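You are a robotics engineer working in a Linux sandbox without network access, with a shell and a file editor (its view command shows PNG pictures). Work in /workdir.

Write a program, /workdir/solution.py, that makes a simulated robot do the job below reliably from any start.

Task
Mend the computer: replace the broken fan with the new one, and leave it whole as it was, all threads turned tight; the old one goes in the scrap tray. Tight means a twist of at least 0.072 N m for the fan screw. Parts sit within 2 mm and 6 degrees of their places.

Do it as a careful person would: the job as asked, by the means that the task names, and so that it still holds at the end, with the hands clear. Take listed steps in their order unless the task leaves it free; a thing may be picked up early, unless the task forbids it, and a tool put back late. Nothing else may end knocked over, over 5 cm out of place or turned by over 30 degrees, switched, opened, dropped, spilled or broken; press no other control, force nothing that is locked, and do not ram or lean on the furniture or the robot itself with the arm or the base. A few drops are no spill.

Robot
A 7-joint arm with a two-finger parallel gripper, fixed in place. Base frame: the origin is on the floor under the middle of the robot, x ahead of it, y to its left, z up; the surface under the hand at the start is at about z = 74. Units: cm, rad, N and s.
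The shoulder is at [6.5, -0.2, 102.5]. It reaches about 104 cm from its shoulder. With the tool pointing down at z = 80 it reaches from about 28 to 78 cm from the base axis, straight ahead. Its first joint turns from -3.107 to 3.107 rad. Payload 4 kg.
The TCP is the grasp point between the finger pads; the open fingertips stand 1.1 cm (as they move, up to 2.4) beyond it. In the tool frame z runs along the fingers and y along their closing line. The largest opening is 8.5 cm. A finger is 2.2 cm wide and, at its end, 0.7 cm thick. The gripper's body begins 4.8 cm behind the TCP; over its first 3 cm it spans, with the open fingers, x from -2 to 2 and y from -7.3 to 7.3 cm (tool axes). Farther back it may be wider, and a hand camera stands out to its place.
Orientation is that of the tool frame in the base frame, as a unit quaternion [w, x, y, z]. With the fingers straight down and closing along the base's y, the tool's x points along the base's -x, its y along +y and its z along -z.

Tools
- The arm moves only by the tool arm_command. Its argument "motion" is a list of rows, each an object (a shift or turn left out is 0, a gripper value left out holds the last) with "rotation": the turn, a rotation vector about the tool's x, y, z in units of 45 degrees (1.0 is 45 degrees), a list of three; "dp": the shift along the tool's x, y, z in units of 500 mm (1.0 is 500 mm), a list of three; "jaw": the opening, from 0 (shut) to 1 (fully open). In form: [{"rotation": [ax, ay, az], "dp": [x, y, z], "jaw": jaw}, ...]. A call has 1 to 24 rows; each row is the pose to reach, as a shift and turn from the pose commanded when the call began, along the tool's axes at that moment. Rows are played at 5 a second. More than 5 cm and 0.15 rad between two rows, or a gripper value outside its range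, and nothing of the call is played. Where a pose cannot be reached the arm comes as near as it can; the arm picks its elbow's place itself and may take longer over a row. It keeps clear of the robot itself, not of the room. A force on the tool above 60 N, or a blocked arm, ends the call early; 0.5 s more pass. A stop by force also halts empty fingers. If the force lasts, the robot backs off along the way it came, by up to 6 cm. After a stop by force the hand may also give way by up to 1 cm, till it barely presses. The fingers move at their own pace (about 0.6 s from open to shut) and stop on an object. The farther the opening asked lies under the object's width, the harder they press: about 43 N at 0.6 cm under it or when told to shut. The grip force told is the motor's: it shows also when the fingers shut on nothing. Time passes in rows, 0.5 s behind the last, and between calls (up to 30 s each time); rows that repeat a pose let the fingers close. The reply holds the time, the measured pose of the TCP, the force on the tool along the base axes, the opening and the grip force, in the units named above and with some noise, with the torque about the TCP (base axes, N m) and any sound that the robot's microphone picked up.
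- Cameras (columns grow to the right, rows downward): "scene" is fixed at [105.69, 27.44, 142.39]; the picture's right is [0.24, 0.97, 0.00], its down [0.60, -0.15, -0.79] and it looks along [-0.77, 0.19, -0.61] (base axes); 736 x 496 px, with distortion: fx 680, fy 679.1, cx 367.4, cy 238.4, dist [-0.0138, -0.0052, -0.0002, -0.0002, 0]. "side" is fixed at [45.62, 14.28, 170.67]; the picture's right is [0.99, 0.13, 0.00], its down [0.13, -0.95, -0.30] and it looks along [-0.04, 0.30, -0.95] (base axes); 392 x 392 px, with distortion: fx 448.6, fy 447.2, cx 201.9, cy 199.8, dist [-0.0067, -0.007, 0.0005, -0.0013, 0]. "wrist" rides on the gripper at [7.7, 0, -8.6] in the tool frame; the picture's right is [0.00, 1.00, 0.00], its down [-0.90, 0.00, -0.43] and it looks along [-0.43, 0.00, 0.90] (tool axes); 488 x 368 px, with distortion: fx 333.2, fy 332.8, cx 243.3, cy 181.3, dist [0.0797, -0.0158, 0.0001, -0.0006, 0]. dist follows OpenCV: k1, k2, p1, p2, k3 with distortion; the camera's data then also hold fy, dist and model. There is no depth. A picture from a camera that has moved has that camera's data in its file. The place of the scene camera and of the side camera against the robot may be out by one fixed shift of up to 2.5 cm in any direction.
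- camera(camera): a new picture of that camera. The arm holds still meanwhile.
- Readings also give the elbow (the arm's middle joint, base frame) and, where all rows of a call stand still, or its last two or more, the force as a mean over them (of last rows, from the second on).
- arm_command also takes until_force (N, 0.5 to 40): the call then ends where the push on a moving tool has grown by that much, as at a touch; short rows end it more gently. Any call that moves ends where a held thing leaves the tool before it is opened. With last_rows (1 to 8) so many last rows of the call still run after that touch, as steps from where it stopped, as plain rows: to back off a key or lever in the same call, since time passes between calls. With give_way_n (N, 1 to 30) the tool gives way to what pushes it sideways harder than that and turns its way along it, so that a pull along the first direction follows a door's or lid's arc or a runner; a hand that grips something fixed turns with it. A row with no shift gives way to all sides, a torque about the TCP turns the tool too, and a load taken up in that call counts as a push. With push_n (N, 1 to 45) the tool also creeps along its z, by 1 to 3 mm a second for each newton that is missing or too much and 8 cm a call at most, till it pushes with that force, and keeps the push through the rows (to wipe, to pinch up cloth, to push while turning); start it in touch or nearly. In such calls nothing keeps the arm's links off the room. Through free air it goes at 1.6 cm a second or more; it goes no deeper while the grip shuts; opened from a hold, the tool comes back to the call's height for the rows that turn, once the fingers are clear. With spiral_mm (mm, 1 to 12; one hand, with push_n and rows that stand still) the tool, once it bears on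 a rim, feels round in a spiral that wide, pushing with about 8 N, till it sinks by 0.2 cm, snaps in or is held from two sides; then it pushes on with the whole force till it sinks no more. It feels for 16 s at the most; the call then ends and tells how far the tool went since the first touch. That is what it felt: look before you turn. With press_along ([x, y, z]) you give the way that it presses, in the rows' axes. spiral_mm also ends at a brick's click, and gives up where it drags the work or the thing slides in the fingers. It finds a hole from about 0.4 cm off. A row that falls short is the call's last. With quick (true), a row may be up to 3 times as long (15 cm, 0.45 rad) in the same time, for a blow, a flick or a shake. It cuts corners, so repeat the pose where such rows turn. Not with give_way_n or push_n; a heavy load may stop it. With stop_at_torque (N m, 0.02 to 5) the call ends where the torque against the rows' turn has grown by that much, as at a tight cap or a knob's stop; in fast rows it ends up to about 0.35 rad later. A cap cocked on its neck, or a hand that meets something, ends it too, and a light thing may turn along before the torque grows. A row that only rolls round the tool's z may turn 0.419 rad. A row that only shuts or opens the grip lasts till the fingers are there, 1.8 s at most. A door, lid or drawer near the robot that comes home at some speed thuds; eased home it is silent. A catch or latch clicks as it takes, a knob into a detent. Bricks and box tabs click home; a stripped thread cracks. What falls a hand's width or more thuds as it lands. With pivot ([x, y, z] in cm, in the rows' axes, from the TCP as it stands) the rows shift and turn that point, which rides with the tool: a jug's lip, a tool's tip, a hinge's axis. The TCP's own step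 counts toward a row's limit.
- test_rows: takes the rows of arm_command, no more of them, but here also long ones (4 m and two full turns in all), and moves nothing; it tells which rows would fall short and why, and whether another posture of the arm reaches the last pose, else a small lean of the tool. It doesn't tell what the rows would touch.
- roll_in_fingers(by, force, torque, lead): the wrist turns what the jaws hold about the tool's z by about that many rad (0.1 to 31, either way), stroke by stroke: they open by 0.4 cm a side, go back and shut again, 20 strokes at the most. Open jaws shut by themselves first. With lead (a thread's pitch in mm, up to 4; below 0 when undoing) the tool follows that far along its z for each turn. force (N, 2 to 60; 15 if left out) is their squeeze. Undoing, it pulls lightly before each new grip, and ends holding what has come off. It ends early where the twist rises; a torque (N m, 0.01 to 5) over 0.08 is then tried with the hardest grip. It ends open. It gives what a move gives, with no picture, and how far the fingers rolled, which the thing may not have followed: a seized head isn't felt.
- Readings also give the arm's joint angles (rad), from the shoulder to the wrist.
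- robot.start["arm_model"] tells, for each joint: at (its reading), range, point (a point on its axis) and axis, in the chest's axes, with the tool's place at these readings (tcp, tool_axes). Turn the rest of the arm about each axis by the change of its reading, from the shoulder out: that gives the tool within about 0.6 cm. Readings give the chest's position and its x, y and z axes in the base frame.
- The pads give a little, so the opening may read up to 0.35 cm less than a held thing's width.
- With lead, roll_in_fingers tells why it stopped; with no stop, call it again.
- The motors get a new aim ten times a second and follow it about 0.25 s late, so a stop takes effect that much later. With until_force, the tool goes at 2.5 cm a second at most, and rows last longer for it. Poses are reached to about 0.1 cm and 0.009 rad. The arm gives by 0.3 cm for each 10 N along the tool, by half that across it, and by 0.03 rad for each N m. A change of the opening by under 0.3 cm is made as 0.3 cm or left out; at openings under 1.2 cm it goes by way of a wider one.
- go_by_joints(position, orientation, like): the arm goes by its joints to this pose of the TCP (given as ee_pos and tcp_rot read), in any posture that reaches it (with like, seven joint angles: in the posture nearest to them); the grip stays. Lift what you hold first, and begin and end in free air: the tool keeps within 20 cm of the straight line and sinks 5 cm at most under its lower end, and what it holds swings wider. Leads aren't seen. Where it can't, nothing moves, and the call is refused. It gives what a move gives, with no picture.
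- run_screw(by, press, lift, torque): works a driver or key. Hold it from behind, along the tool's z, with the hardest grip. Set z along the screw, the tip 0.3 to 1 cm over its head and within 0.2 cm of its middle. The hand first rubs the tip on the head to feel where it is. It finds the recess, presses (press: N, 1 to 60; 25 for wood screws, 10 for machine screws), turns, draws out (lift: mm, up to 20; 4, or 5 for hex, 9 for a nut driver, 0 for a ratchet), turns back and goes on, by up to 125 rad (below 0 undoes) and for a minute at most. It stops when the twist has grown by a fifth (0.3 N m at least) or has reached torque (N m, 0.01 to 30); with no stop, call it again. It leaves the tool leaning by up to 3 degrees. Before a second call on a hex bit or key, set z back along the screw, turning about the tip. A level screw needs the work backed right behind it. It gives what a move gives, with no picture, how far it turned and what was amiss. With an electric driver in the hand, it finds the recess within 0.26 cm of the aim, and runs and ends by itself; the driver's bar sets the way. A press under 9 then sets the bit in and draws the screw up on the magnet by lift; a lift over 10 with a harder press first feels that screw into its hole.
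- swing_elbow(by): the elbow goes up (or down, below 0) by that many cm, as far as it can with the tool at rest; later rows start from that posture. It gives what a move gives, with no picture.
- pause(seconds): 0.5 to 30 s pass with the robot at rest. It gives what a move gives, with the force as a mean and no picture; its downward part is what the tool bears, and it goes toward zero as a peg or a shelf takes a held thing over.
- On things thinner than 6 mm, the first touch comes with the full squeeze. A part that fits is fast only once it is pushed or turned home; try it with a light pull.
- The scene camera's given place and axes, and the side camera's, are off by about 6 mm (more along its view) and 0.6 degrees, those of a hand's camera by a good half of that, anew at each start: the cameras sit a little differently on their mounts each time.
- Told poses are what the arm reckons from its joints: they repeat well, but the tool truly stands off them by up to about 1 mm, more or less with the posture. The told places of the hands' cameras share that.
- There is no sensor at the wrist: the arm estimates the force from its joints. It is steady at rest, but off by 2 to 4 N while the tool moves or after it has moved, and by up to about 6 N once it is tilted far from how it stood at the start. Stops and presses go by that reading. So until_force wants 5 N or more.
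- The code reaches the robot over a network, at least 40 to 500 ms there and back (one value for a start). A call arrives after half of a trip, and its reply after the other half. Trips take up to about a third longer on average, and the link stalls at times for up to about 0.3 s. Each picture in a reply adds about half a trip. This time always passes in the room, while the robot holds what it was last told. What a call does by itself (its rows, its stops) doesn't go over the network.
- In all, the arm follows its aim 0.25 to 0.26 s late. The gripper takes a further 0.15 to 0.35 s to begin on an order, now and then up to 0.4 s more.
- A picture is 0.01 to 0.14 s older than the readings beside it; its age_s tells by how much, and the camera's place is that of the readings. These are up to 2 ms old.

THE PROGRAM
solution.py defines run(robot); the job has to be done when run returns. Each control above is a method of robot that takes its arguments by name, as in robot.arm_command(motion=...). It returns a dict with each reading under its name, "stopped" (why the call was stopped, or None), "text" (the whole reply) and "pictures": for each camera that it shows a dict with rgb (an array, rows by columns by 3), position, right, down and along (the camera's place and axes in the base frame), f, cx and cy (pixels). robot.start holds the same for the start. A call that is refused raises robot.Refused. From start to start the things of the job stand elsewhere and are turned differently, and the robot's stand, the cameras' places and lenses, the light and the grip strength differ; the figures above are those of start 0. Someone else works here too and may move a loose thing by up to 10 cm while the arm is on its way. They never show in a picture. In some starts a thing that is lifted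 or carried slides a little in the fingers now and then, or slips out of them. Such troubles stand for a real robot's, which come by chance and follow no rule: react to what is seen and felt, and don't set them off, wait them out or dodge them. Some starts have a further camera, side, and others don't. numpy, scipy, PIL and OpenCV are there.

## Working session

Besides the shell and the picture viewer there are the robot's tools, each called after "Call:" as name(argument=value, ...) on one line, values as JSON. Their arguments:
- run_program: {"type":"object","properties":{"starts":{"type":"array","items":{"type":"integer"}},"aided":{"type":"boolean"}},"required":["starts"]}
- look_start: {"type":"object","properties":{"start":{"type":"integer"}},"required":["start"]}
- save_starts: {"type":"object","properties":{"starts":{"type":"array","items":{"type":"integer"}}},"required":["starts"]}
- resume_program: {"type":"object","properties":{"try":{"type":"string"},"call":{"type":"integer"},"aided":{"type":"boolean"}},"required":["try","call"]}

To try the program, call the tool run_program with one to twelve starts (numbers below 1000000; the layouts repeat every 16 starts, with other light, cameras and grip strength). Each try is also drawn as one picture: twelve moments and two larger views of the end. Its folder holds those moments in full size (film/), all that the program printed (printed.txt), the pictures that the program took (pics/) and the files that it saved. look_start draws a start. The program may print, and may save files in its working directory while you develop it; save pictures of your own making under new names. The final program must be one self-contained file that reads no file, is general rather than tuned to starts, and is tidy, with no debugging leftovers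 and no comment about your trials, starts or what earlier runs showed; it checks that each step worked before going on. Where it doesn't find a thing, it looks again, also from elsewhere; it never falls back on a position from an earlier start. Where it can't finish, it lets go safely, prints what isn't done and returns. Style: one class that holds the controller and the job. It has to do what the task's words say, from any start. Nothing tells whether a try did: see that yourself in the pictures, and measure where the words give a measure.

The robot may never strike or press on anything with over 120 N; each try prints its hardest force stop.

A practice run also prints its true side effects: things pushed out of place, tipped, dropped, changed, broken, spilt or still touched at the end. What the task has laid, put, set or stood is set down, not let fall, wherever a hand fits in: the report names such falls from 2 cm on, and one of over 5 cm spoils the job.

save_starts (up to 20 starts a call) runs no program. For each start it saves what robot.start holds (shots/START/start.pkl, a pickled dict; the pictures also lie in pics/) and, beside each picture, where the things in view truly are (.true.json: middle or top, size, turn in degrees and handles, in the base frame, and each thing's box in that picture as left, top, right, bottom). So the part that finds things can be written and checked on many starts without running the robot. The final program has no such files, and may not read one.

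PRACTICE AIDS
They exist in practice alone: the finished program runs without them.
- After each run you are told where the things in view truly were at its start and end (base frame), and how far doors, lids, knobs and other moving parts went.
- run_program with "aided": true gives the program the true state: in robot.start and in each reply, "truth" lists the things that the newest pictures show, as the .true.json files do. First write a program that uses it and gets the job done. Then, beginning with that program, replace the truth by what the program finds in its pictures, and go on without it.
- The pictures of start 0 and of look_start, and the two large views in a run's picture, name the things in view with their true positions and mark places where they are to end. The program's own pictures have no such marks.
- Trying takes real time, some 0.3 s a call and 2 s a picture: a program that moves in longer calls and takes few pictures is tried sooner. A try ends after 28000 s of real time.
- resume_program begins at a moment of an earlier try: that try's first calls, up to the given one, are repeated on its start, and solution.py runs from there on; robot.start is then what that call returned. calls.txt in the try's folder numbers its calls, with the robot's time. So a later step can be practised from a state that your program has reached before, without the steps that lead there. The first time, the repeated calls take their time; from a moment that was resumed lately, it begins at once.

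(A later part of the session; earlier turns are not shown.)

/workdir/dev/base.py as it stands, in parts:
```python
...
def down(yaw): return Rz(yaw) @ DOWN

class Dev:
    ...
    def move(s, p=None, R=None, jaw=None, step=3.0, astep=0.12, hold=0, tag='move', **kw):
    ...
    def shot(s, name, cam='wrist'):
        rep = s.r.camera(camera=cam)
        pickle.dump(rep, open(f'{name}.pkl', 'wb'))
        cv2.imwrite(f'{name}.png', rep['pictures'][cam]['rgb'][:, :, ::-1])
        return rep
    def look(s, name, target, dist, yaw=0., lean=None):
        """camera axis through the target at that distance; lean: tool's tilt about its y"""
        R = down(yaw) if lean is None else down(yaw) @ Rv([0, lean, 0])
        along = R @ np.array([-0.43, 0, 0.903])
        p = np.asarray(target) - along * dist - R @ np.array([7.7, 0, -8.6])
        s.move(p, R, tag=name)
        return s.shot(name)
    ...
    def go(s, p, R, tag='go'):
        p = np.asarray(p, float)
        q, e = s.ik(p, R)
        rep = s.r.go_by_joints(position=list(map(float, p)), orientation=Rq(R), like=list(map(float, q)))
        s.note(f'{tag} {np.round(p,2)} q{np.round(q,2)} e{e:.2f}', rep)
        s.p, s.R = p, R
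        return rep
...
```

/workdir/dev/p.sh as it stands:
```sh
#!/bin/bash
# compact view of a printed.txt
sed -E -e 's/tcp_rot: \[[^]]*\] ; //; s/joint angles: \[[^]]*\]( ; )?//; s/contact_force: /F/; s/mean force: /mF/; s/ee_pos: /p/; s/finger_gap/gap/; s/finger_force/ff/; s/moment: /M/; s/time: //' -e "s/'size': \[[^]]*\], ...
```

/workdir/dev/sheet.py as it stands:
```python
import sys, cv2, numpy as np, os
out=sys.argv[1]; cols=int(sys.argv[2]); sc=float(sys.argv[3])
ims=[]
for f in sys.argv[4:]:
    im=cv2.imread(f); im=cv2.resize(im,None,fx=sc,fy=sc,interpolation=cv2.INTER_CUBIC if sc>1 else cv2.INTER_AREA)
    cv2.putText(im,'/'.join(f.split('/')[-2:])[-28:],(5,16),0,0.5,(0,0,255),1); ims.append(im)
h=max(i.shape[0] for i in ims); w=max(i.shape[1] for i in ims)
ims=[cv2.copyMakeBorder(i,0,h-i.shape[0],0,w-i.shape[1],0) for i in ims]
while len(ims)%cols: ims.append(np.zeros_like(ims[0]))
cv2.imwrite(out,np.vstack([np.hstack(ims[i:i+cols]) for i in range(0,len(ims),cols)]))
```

View /workdir/tmp/a.png

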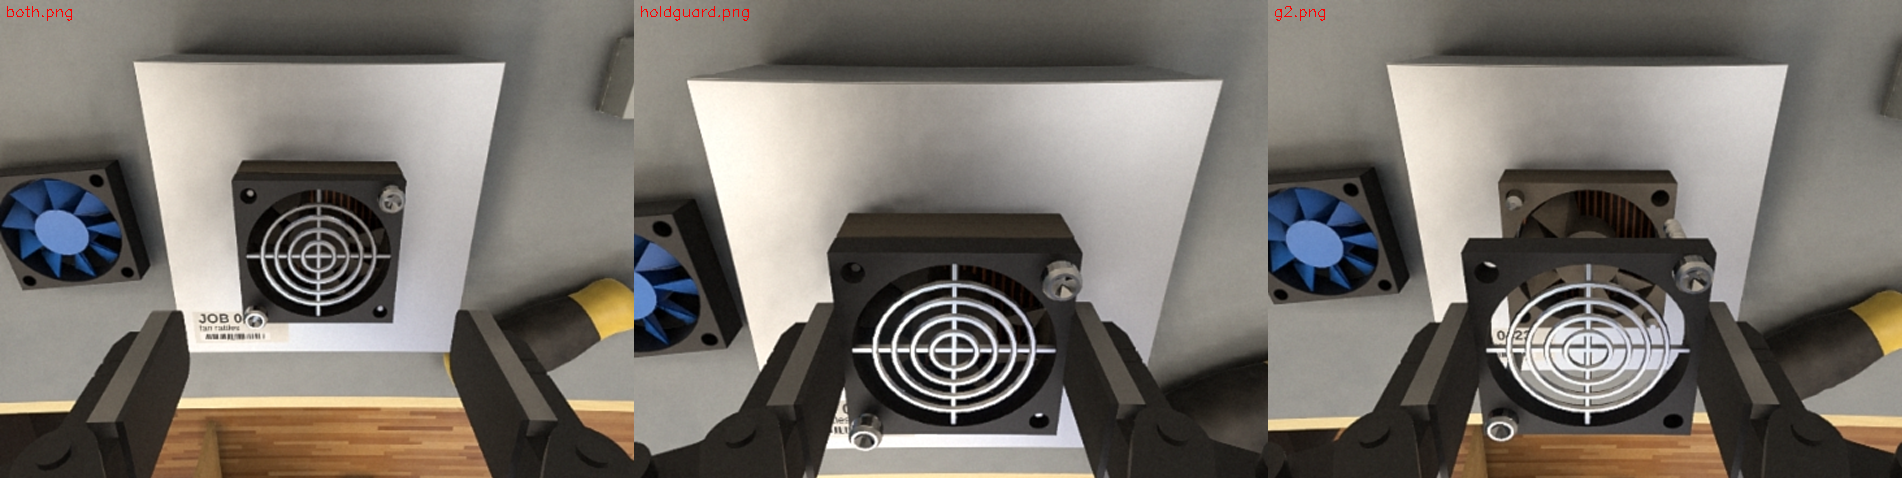

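```bash
cd /workdir; cat > dev/e9.py <<'EOF'
def tt(d):
    rep = d.r.camera(camera='wrist')
    print('     ', [(t['name'][-5:], t['centre'], t['yaw'], t['tilt']) for t in rep['truth'] if t['name'] in ('fan screw', 'finger guard', 'broken fan')])
def run(robot):
    d = Dev(robot)
    C = np.array([40.0, 37.9])
    R = down(-np.pi/2)
    for off in ([0, 0], [0.05, 0], [0, 0.07], [0.1, 0], [0, -0.12], [-0.15, 0], [0.1, 0.15], [0.25, 0]):
        P = C + off
        print('offset', off)
        d.move([*P, 84.2], R, step=0.5, hold=2, tag='')
        d.move([*P, 82.6], step=0.15, tag='mid'); tt(d)
        d.move([*P, 81.7], step=0.1, until_force=6, tag='down'); tt(d)
        d.move([*P, 84.2], step=0.3, tag=''); tt(d)
    d.move([*C, 86.5], step=0.5)
    T = np.array([41, 52 - 1.0]) - [14, 3]
    d.move([*T, 86.5], step=1.5); tt(d)
    d.move([*T, 78], step=0.5); tt(d)
    d.move([*T, 76.3], step=0.15); tt(d)
    d.move([*T, 75.3], step=0.1, until_force=6); tt(d)
    d.move(jaw=7.2/8.5); tt(d)
    d.move([*T, 81], step=1); tt(d)
    d.shot('parked'); d.shot('parkeds', 'scene')
    d.move([*T, 87], step=2)
    d.move([*C, 87]); d.shot('old1')
    d.move([*C, 80.6], step=0.5); d.move(jaw=0); d.shot('old2')
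    d.move([*C, 84.6], step=0.3); d.shot('old3'); tt(d)
    d.move([14.2, 39.8, 84.6]); d.shot('old4')
    d.move([14.2, 39.8, 78], down(-np.pi/2 - 0.087), step=1); d.move([14.2, 39.8, 76], step=0.1, until_force=6); tt(d)
    d.move(jaw=7.2/8.5); tt(d)
    d.move(d.p + [0, 0, 10]); d.shot('old5')
    d.go([*C, 85], R); d.shot('bare1')
    d.go([*C, 85], down(-np.pi)); d.shot('bare2')
    d.look('bare3', [*C, 79], 15, -np.pi, lean=-0.5)
EOF
cat dev/base.py dev/e9.py > solution.py
```

```text
(no output)
```

Call:
resume_program(try="runs/009_start2", call=156, aided=true)

```text
start 2: the program ran to its end; ended at 423 s after 95 calls; force stops 0; side effects: none; picture: runs/010_start2/film.png
truly, at the start (base frame, cm): new fan middle [27.7, 36.4, 74.7], turned -85.0 degrees; finger guard middle [40.0, 37.9, 80.3], turned 0.0 degrees; fan screw middle [37.6, 35.4, 79.5], turned 0.0 degrees; fan screw middle [42.5, 40.3, 79.5], turned 0.0 degrees; broken fan middle [40.0, 37.9, 79.1], turned 0.0 degrees; scrap tray top [14.2, 39.8, 74.4], turned 175.0 degrees; mini computer middle [40.0, 37.9, 77.2], turned 0.0 degrees; leaflet middle [32.0, 60.9, 87.3], turned -5.0 degrees; scrap tray middle [14.2, 39.8, 75.1], turned 175.0 degrees; yellow cross screwdriver middle [56.5, 32.5, 75.5], turned 31.0 degrees
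truly, at the end (base frame, cm): new fan middle [27.7, 36.4, 74.7], turned -85.0 degrees; finger guard middle [27.0, 47.9, 74.4], turned 0.0 degrees; fan screw middle [24.5, 45.5, 75.5], turned -9.0 degrees; fan screw middle [29.4, 50.4, 75.5], turned -18.0 degrees; broken fan middle [14.2, 39.6, 75.1], turned -5.0 degrees; scrap tray top [14.2, 39.8, 74.4], turned 175.0 degrees; mini computer middle [39.8, 37.7, 77.2], turned 0.0 degrees; yellow cross screwdriver middle [56.5, 32.5, 75.5], turned 31.0 degrees; leaflet middle [32.0, 60.9, 87.3], turned -5.0 degrees; scrap tray middle [14.2, 39.8, 75.1], turned 175.0 degrees
 0.159]
== move | time: 404.2 ; ee_pos: [14.22, 39.73, 77.96] ; tcp_rot: [0.0, 0.737, 0.676, 0.001] ; contact_force: [-2.0, -1.5, 0.4] ; moment: [0.42, -0.24, 0.07] ; finger_gap: 6.0 ; finger_force: 24.6 ; joint angles: [1.342, 0.639, -0.03, 1.988, 0.04, 0.513, 0.084]
== move | time: 407.8 ; ee_pos: [14.21, 39.74, 76.65] ; tcp_rot: [0.0, 0.737, 0.676, 0.001] ; contact_force: [-0.3, -0.4, 1.5] ; moment: [0.12, -0.01, 0.03] ; finger_gap: 6.0 ; finger_force: 24.6 ; joint angles: [1.344, 0.668, -0.03, 1.993, 0.042, 0.478, 0.082] ; stopped in row 15: the force on the tool changed by as much as was asked; the commanded pose now lies on the row's line, as far along as the tool got
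      [('guard', [27.0, 47.9, 74.4], 0.0, 0), ('screw', [24.5, 45.5, 75.5], -9.0, 0), ('screw', [29.4, 50.4, 75.5], -18.0, 0), ('n fan', [14.2, 39.6, 75.2], -5.0, 0)]
== move | time: 409.4 ; ee_pos: [14.22, 39.74, 76.65] ; tcp_rot: [0.0, 0.737, 0.676, 0.001] ; contact_force: [-0.3, -0.6, 1.2] ; mean force: [-0.33, -0.56, 1.23] ; moment: [0.14, -0.04, 0.04] ; finger_gap: 7.2 ; finger_force: 0.1 ; joint angles: [1.344, 0.668, -0.03, 1.993, 0.042, 0.478, 0.082]
      [('guard', [27.0, 47.9, 74.4], 0.0, 0), ('screw', [24.5, 45.5, 75.5], -9.0, 0), ('screw', [29.4, 50.4, 75.5], -18.0, 0), ('n fan', [14.2, 39.6, 75.1], -5.0, 0)]
== move | time: 411.3 ; ee_pos: [14.16, 39.79, 86.69] ; tcp_rot: [-0.001, 0.737, 0.676, 0.002] ; contact_force: [-0.9, -0.4, 1.1] ; moment: [0.07, -0.01, 0.03] ; finger_gap: 7.2 ; finger_force: 0.1 ; joint angles: [1.325, 0.461, -0.056, 1.911, 0.037, 0.768, 0.086]
== go [40.  37.9 85. ] q[0.84 0.67 0.   1.57 0.   0.9  0.73] e0.00 | time: 414.7 ; ee_pos: [40.01, 37.92, 84.95] ; tcp_rot: [-0.002, 0.708, 0.706, -0.002] ; contact_force: [-2.6, -0.6, -0.1] ; moment: [0.14, -0.26, 0.08] ; finger_gap: 7.2 ; finger_force: 0.0 ; joint angles: [0.813, 0.677, -0.035, 1.56, 0.023, 0.908, 0.714]
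== go [40.  37.9 85. ] q[ 0.84  0.67  0.    1.56  0.    0.9  -0.84] e0.00 | time: 420.4 ; ee_pos: [39.97, 37.91, 84.95] ; tcp_rot: [-0.001, 1.0, 0.002, -0.001] ; contact_force: [-1.0, -0.1, -0.1] ; moment: [0.0, -0.04, 0.05] ; finger_gap: 7.2 ; finger_force: 0.1 ; joint angles: [0.846, 0.672, 0.014, 1.567, -0.014, 0.902, -0.824]
== bare3 | time: 422.5 ; ee_pos: [41.31, 37.9, 84.06] ; tcp_rot: [-0.002, 0.969, 0.002, -0.245] ; contact_force: [-1.1, 0.3, 2.2] ; moment: [0.11, -0.02, 0.01] ; finger_gap: 7.2 ; finger_force: 0.0 ; joint angles: [0.593, 0.986, -0.119, 1.073, -0.208, 1.48, -0.614]
```

```bash
cd /workdir; dev/p.sh runs/010_start2/printed.txt 220 | sed -E 's/ ; F\[[^]]*\] ; mF/ mF/; s/M\[[^]]*\] ; //; s/stopped in row.*/STOP/' ; cd runs/010_start2; python3 ../../dev/sheet.py ../../tmp/a.png 3 1.3 parked.png old1.png old3.png old5.png bare1.png bare3.png; tail -3 calls.txt
```

```text
offset [0, 0]
== mid | 292.2 ; p[40.03, 37.97, 82.57] ; F[-1.6, -0.9, 0.9] ; gap: 6.0 ; ff: 25.0 ; 
      [('guard', [40.0, 37.9, 81.1], 0.0, 0), ('screw', [37.6, 35.5, 80.4], -25.0, 0), ('screw', [42.4, 40.4, 80.4], -25.0, 0), ('n fan', [40.0, 37.9, 79.1], 0.0, 0)]
== down | 295.1 ; p[40.06, 37.94, 81.78] ; F[-1.5, 0.2, 3.0] ; gap: 6.0 ; ff: 24.5 ; 
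      [('guard', [40.0, 37.9, 80.3], 0.0, 0), ('screw', [37.6, 35.4, 79.9], -12.0, 0), ('screw', [42.5, 40.3, 79.9], -17.0, 0), ('n fan', [40.0, 37.9, 79.1], 0.0, 0)]
      [('guard', [40.0, 37.8, 82.8], 0.0, 1), ('screw', [37.5, 35.5, 82.0], -12.0, 1), ('screw', [42.3, 40.3, 82.1], -18.0, 1), ('n fan', [39.8, 37.7, 79.1], 0.0, 0)]
offset [0.05, 0]
== mid | 302.5 ; p[40.02, 37.9, 82.56] ; F[-1.0, -0.3, 2.2] ; gap: 6.0 ; ff: 24.4 ; 
      [('guard', [40.0, 37.9, 81.1], 0.0, 1), ('screw', [37.5, 35.3, 81.4], -12.0, 10), ('screw', [42.4, 40.2, 81.4], -17.0, 5), ('n fan', [39.8, 37.7, 79.1], 0.0, 0)]
== down | 305.1 ; p[40.05, 37.98, 82.35] ; F[-1.0, -0.1, 2.8] ; gap: 6.0 ; ff: 24.8 ; STOP
      [('guard', [40.0, 37.9, 80.9], 0.0, 1), ('screw', [37.5, 35.3, 81.4], -12.0, 10), ('screw', [42.4, 40.2, 81.4], -17.0, 4), ('n fan', [39.8, 37.7, 79.1], 0.0, 0)]
      [('guard', [40.0, 37.8, 82.7], 0.0, 1), ('screw', [37.4, 35.3, 81.9], -12.0, 1), ('screw', [42.3, 40.2, 82.0], -18.0, 1), ('n fan', [39.8, 37.7, 79.1], 0.0, 0)]
offset [0, 0.07]
== mid | 312.2 ; p[40.01, 37.93, 82.59] ; F[-1.2, -1.0, 0.9] ; gap: 6.0 ; ff: 24.6 ; 
      [('guard', [40.0, 37.8, 81.1], 0.0, 1), ('screw', [37.5, 35.3, 80.4], -12.0, 1), ('screw', [42.3, 40.2, 80.4], -18.0, 1), ('n fan', [39.8, 37.7, 79.1], 0.0, 0)]
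== down | 314.7 ; p[39.96, 37.9, 82.28] ; F[-1.7, -1.5, 2.1] ; gap: 6.0 ; ff: 24.4 ; STOP
      [('guard', [39.9, 37.8, 80.8], 0.0, 1), ('screw', [37.4, 35.3, 80.1], -7.0, 1), ('screw', [42.3, 40.2, 80.1], -18.0, 1), ('n fan', [39.8, 37.7, 79.1], 0.0, 0)]
      [('guard', [40.0, 37.9, 82.8], 0.0, 1), ('screw', [37.5, 35.4, 82.0], -8.0, 1), ('screw', [42.4, 40.3, 82.1], -17.0, 1), ('n fan', [39.8, 37.7, 79.1], 0.0, 0)]
offset [0.1, 0]
== mid | 321.7 ; p[40.13, 37.96, 82.57] ; F[-1.8, 0.0, 1.0] ; gap: 6.0 ; ff: 24.6 ; 
      [('guard', [40.1, 37.9, 81.1], 0.0, 1), ('screw', [37.6, 35.4, 81.4], -8.0, 2), ('screw', [42.5, 40.3, 81.4], -17.0, 1), ('n fan', [39.8, 37.7, 79.1], 0.0, 0)]
== down | 324.2 ; p[40.11, 37.89, 82.36] ; F[-0.5, -2.9, 2.2] ; gap: 6.0 ; ff: 25.3 ; STOP
      [('guard', [40.1, 37.9, 80.9], 0.0, 1), ('screw', [37.5, 35.4, 81.4], -8.0, 4), ('screw', [42.4, 40.3, 81.4], -17.0, 3), ('n fan', [39.8, 37.7, 79.1], 0.0, 0)]
      [('guard', [40.1, 37.9, 82.7], 0.0, 1), ('screw', [37.6, 35.4, 81.9], -8.0, 1), ('screw', [42.5, 40.3, 82.0], -17.0, 1), ('n fan', [39.8, 37.7, 79.1], 0.0, 0)]
offset [0, -0.12]
== mid | 331.3 ; p[39.99, 37.82, 82.54] ; F[-1.9, -1.0, 1.7] ; gap: 6.0 ; ff: 25.0 ; 
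      [('guard', [40.0, 37.7, 81.1], 0.0, 0), ('screw', [37.4, 35.2, 80.3], -8.0, 0), ('screw', [42.3, 40.1, 80.4], -17.0, 0), ('n fan', [39.8, 37.7, 79.1], 0.0, 0)]
== down | 333.9 ; p[39.97, 37.87, 82.25] ; F[-0.4, -0.5, 2.5] ; gap: 6.0 ; ff: 24.5 ; STOP
      [('guard', [39.9, 37.8, 80.8], 0.0, 0), ('screw', [37.4, 35.2, 80.0], -8.0, 0), ('screw', [42.2, 40.1, 80.1], -17.0, 0), ('n fan', [39.8, 37.7, 79.1], 0.0, 0)]
      [('guard', [40.0, 37.7, 82.7], 0.0, 0), ('screw', [37.5, 35.2, 81.9], -9.0, 0), ('screw', [42.4, 40.1, 82.0], -18.0, 0), ('n fan', [39.8, 37.7, 79.1], 0.0, 0)]
offset [-0.15, 0]
== mid | 341.1 ; p[39.95, 37.86, 82.56] ; F[-1.2, -0.2, 0.8] ; gap: 6.0 ; ff: 24.7 ; 
      [('guard', [39.9, 37.8, 81.1], 0.0, 0), ('screw', [37.4, 35.2, 80.4], -9.0, 0), ('screw', [42.2, 40.1, 80.4], -18.0, 0), ('n fan', [39.8, 37.7, 79.1], 0.0, 0)]
== down | 343.7 ; p[39.91, 37.83, 82.2] ; F[-0.4, -0.5, 2.5] ; gap: 6.0 ; ff: 24.2 ; STOP
      [('guard', [39.9, 37.7, 80.8], 0.0, 0), ('screw', [37.3, 35.2, 80.0], -9.0, 0), ('screw', [42.2, 40.1, 80.0], -18.0, 0), ('n fan', [39.8, 37.7, 79.1], 0.0, 0)]
      [('guard', [39.8, 37.8, 82.8], 0.0, 0), ('screw', [37.3, 35.3, 82.0], -9.0, 0), ('screw', [42.2, 40.2, 82.1], -18.0, 0), ('n fan', [39.8, 37.7, 79.1], 0.0, 0)]
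offset [0.1, 0.15]
== mid | 350.7 ; p[40.1, 38.07, 82.61] ; F[-1.2, 0.3, 1.4] ; gap: 6.0 ; ff: 24.5 ; 
      [('guard', [40.1, 38.0, 81.2], 0.0, 1), ('screw', [37.6, 35.5, 81.4], -9.0, 0), ('screw', [42.5, 40.4, 81.4], -18.0, 0), ('n fan', [39.8, 37.7, 79.1], 0.0, 0)]
== down | 353.0 ; p[40.13, 38.06, 82.36] ; F[-2.4, -1.1, 2.9] ; gap: 6.0 ; ff: 24.7 ; STOP
      [('guard', [40.1, 38.0, 80.9], 0.0, 1), ('screw', [37.6, 35.5, 81.4], -9.0, 0), ('screw', [42.5, 40.4, 81.4], -18.0, 0), ('n fan', [39.8, 37.7, 79.1], 0.0, 0)]
      [('guard', [40.1, 38.0, 82.7], 0.0, 1), ('screw', [37.6, 35.6, 81.9], -9.0, 1), ('screw', [42.5, 40.5, 82.0], -18.0, 1), ('n fan', [39.8, 37.7, 79.1], 0.0, 0)]
offset [0.25, 0]
== mid | 360.1 ; p[40.22, 37.92, 82.59] ; F[-1.3, 0.0, 0.2] ; gap: 6.0 ; ff: 25.2 ; 
      [('guard', [40.2, 37.9, 81.1], 0.0, 0), ('screw', [37.7, 35.5, 81.4], -9.0, 0), ('screw', [42.6, 40.3, 81.4], -18.0, 0), ('n fan', [39.8, 37.7, 79.1], 0.0, 0)]
== down | 362.6 ; p[40.23, 37.96, 82.35] ; F[-1.9, -0.8, 1.4] ; gap: 6.0 ; ff: 24.7 ; STOP
      [('guard', [40.2, 37.9, 80.9], 0.0, 0), ('screw', [37.7, 35.5, 81.4], -9.0, 0), ('screw', [42.6, 40.3, 81.4], -18.0, 0), ('n fan', [39.8, 37.7, 79.1], 0.0, 0)]
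      [('guard', [40.2, 37.8, 82.7], 0.0, 0), ('screw', [37.7, 35.4, 82.0], -9.0, 0), ('screw', [42.6, 40.3, 82.0], -18.0, 0), ('n fan', [39.8, 37.7, 79.1], 0.0, 0)]
== move | 367.1 ; p[39.98, 37.88, 86.56] ; F[-0.6, -1.3, 0.6] ; gap: 6.0 ; ff: 24.8 ; 
== move | 370.1 ; p[26.97, 47.97, 86.42] ; F[0.2, -1.4, 2.7] ; gap: 6.0 ; ff: 24.3 ; 
      [('guard', [26.9, 47.9, 85.0], 0.0, 0), ('screw', [24.5, 45.5, 84.2], -9.0, 0), ('screw', [29.4, 50.4, 84.3], -18.0, 0), ('n fan', [39.8, 37.7, 79.1], 0.0, 0)]
== move | 374.6 ; p[26.98, 47.98, 77.94] ; F[-0.5, -2.2, -0.4] ; gap: 6.0 ; ff: 25.0 ; 
      [('guard', [26.9, 47.9, 76.5], 0.0, 0), ('screw', [24.5, 45.5, 75.7], -9.0, 0), ('screw', [29.4, 50.4, 75.8], -18.0, 0), ('n fan', [39.8, 37.7, 79.1], 0.0, 0)]
== move | 378.1 ; p[27.0, 48.0, 76.24] ; F[-0.3, -0.8, 1.3] ; gap: 6.0 ; ff: 25.0 ; 
      [('guard', [27.0, 47.9, 74.8], 0.0, 0), ('screw', [24.5, 45.5, 75.5], -9.0, 0), ('screw', [29.4, 50.4, 75.5], -18.0, 0), ('n fan', [39.8, 37.7, 79.1], 0.0, 0)]
== move | 380.7 ; p[27.01, 48.01, 75.93] ; F[0.7, -1.3, 1.7] ; gap: 6.0 ; ff: 24.7 ; STOP
      [('guard', [26.9, 47.9, 74.5], 0.0, 0), ('screw', [24.5, 45.5, 75.5], -9.0, 0), ('screw', [29.4, 50.4, 75.5], -18.0, 0), ('n fan', [39.8, 37.7, 79.1], 0.0, 0)]
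== move | 382.4 ; p[27.02, 48.01, 75.93] mF[0.96, -1.01, 1.28] ; gap: 7.2 ; ff: 0.0 ; 
      [('guard', [27.0, 47.9, 74.4], 0.0, 0), ('screw', [24.5, 45.5, 75.5], -9.0, 0), ('screw', [29.4, 50.4, 75.5], -18.0, 0), ('n fan', [39.8, 37.7, 79.1], 0.0, 0)]
== move | 384.6 ; p[26.99, 48.0, 81.06] ; F[-1.1, -0.8, 1.5] ; gap: 7.2 ; ff: 0.1 ; 
      [('guard', [27.0, 47.9, 74.4], 0.0, 0), ('screw', [24.5, 45.5, 75.5], -9.0, 0), ('screw', [29.4, 50.4, 75.5], -18.0, 0), ('n fan', [39.8, 37.7, 79.1], 0.0, 0)]
== move | 387.0 ; p[26.95, 47.94, 87.07] ; F[-0.4, -0.3, 0.9] ; gap: 7.2 ; ff: 0.0 ; 
== move | 388.9 ; p[39.92, 37.85, 87.05] ; F[-1.0, -0.5, 0.5] ; gap: 7.2 ; ff: 0.0 ; 
== move | 392.7 ; p[40.01, 37.87, 80.6] ; F[-1.0, -0.5, 1.9] ; gap: 7.2 ; ff: 0.0 ; 
== move | 394.5 ; p[39.91, 37.85, 80.65] mF[-2.11, -1.04, 1.4] ; gap: 6.0 ; ff: 24.2 ; 
== move | 398.3 ; p[40.04, 37.85, 84.61] ; F[-1.2, -0.3, 1.5] ; gap: 6.0 ; ff: 25.1 ; 
      [('guard', [27.0, 47.9, 74.4], 0.0, 0), ('screw', [24.5, 45.5, 75.5], -9.0, 0), ('screw', [29.4, 50.4, 75.5], -18.0, 0), ('n fan', [40.0, 37.7, 83.1], 0.0, 0)]
== move | 401.6 ; p[14.12, 39.69, 84.51] ; F[-0.7, 0.1, 1.5] ; gap: 6.0 ; ff: 25.3 ; 
== move | 404.2 ; p[14.22, 39.73, 77.96] ; F[-2.0, -1.5, 0.4] ; gap: 6.0 ; ff: 24.6 ; 
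== move | 407.8 ; p[14.21, 39.74, 76.65] ; F[-0.3, -0.4, 1.5] ; gap: 6.0 ; ff: 24.6 ; STOP
      [('guard', [27.0, 47.9, 74.4], 0.0, 0), ('screw', [24.5, 45.5, 75.5], -9.0, 0), ('screw', [29.4, 50.4, 75.5], -18.0, 0), ('n fan', [14.2, 39.6, 75.2], -5.0, 0)]
== move | 409.4 ; p[14.22, 39.74, 76.65] mF[-0.33, -0.56, 1.23] ; gap: 7.2 ; ff: 0.1 ; 
      [('guard', [27.0, 47.9, 74.4], 0.0, 0), ('screw', [24.5, 45.5, 75.5], -9.0, 0), ('screw', [29.4, 50.4, 75.5], -18.0, 0), ('n fan', [14.2, 39.6, 75.1], -5.0, 0)]
== move | 411.3 ; p[14.16, 39.79, 86.69] ; F[-0.9, -0.4, 1.1] ; gap: 7.2 ; ff: 0.1 ; 
== go [40.  37.9 85. ] q[0.84 0.67 0.   1.57 0.   0.9  0.73] e0.00 | 414.7 ; p[40.01, 37.92, 84.95] ; F[-2.6, -0.6, -0.1] ; gap: 7.2 ; ff: 0.0 ; 
== go [40.  37.9 85. ] q[ 0.84  0.67  0.    1.56  0.    0.9  -0.84] e0.00 | 420.4 ; p[39.97, 37.91, 84.95] ; F[-1.0, -0.1, -0.1] ; gap: 7.2 ; ff: 0.1 ; 
== bare3 | 422.5 ; p[41.31, 37.9, 84.06] ; F[-1.1, 0.3, 2.2] ; gap: 7.2 ; ff: 0.0 ; 
249 420.6 s camera
250 422.5 s arm_command
251 422.7 s camera
```

View /workdir/tmp/a.png

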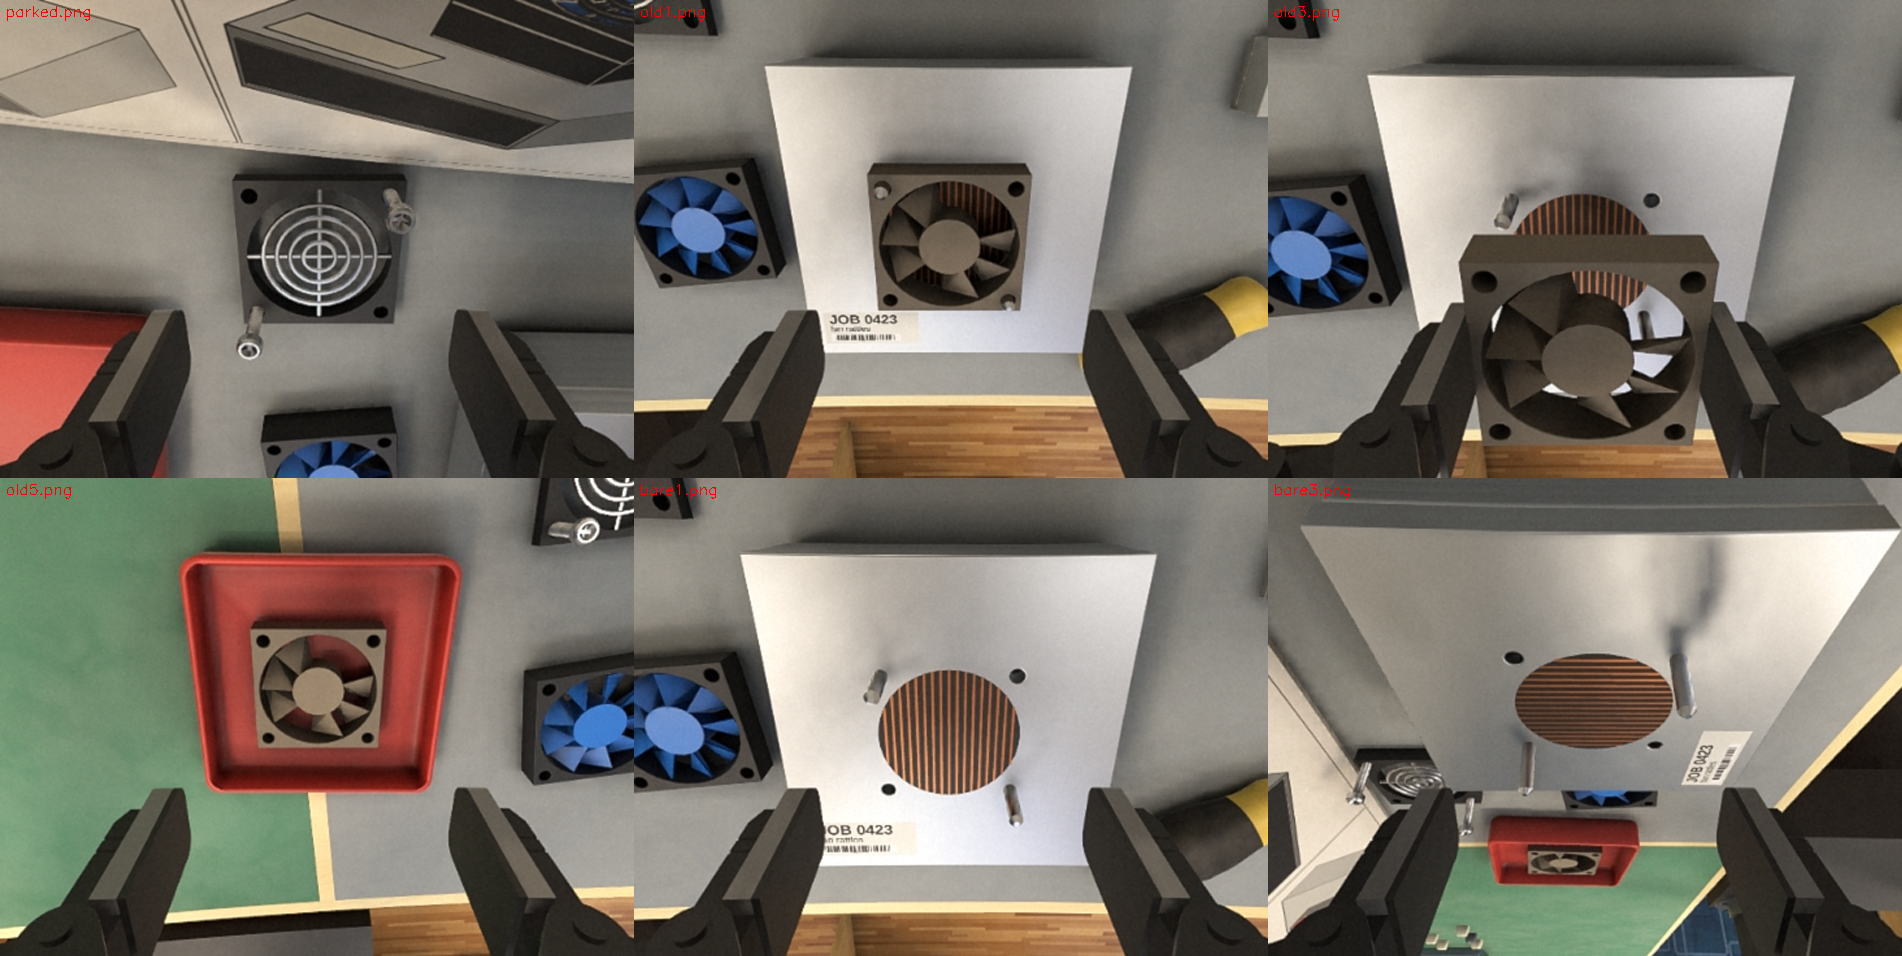

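```bash
cd /workdir; cat > dev/e10.py <<'EOF'
def get(d, name, cams=('wrist', 'scene')):
    for cam in cams:
        rep = d.r.camera(camera=cam)
        c = [t for t in rep['truth'] if t['name'] == name and 'centre' in t]
        if c: return c[0]
def run(robot):
    d = Dev(robot)
    f = [t for t in robot.start['truth'] if t['name'] == 'new fan'][0]
    print('cams', list(robot.start['pictures']), 'fan', f['centre'], f['yaw'])
    for k in range(3):
        for i in range(3):
            P = np.array(f['centre'][:2]); az = np.arctan2(P[1], P[0] - 6)
            yaw = np.radians(f['yaw']); yaw += np.round((-np.pi * 1.2 - yaw) / (np.pi / 2)) * np.pi / 2
            d.go([*P, 88], down(yaw), tag='') 
            g = get(d, 'new fan')
            if g is None: print('lost'); return
            moved = np.linalg.norm(np.array(g['centre'][:2]) - P) > 0.3
            if moved: print('MOVED', f['centre'], f['yaw'], '->', g['centre'], g['yaw'], d.last['time'])
            f = g
            if not moved: break
        if f['tilt'] > 5 or f['centre'][2] > 75: print('not flat', f); return
        d.move([*P, 80], jaw=7.6/8.5, tag='')
        g = get(d, 'new fan')
        if np.linalg.norm(np.array(g['centre'][:2]) - P) > 0.3:
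            print('MOVED late', f['centre'], f['yaw'], '->', g['centre'], g['yaw'], d.last['time']); f = g; d.move([*P, 88], tag=''); continue
        d.move([*P, 76.0], step=1, tag='')
        rep = d.move(jaw=0, tag='')
        if k == 0: print('grip', rep['finger_force'])
        prev = None
        for w in ([0, 0, 2], [0, 0, 5], [0, 0, 10], [3, 0, 10], [-3, -2, 10], [3, 2, 10], [0, 0, 10], [0, 0, 5], [0, 0, 1]):
            rep = d.move(np.r_[P, 76] + w, step=1.5, tag='')
            g = get(d, 'new fan')
            rel = np.round(d.R.T @ (np.array(g['centre']) - rep['ee_pos']), 1) if g else None
            if rep['stopped'] or g is None or (prev is not None and (np.abs(rel - prev[0]).max() > 0.25 or abs(g['tilt'] - prev[1]) > 1)) or (prev is None and (abs(rel[2] - 1.3) > 0.2 or g['tilt'] > 1)):
                print('EVENT carry', k, w, rep['time'], prev, rel, g, rep['finger_gap'], rep['finger_force'], '|', rep['stopped'], [l for l in rep['text'].split('\n') if 'sound' in l or 'heard' in l])
            if rep['finger_gap'] < 3 or g is None: break
            prev = rel, g['tilt']
        else:
            d.move([*P, 75.5], step=0.15, until_force=6, tag='')
        d.move(jaw=7.6/8.5, tag='')
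        d.move(np.r_[d.p[:2], 88], tag='')
        f = get(d, 'new fan')
        if f is None: print('lost'); return
EOF
sed -i "s/s.note(f'{tag} {np.round(p,2)} q{np.round(q,2)} e{e:.2f}', rep)/s.note(tag and f'{tag} {np.round(p,2)} q{np.round(q,2)} e{e:.2f}', rep)/" dev/base.py
cat dev/base.py dev/e10.py > solution.py
```

```text
(no output)
```

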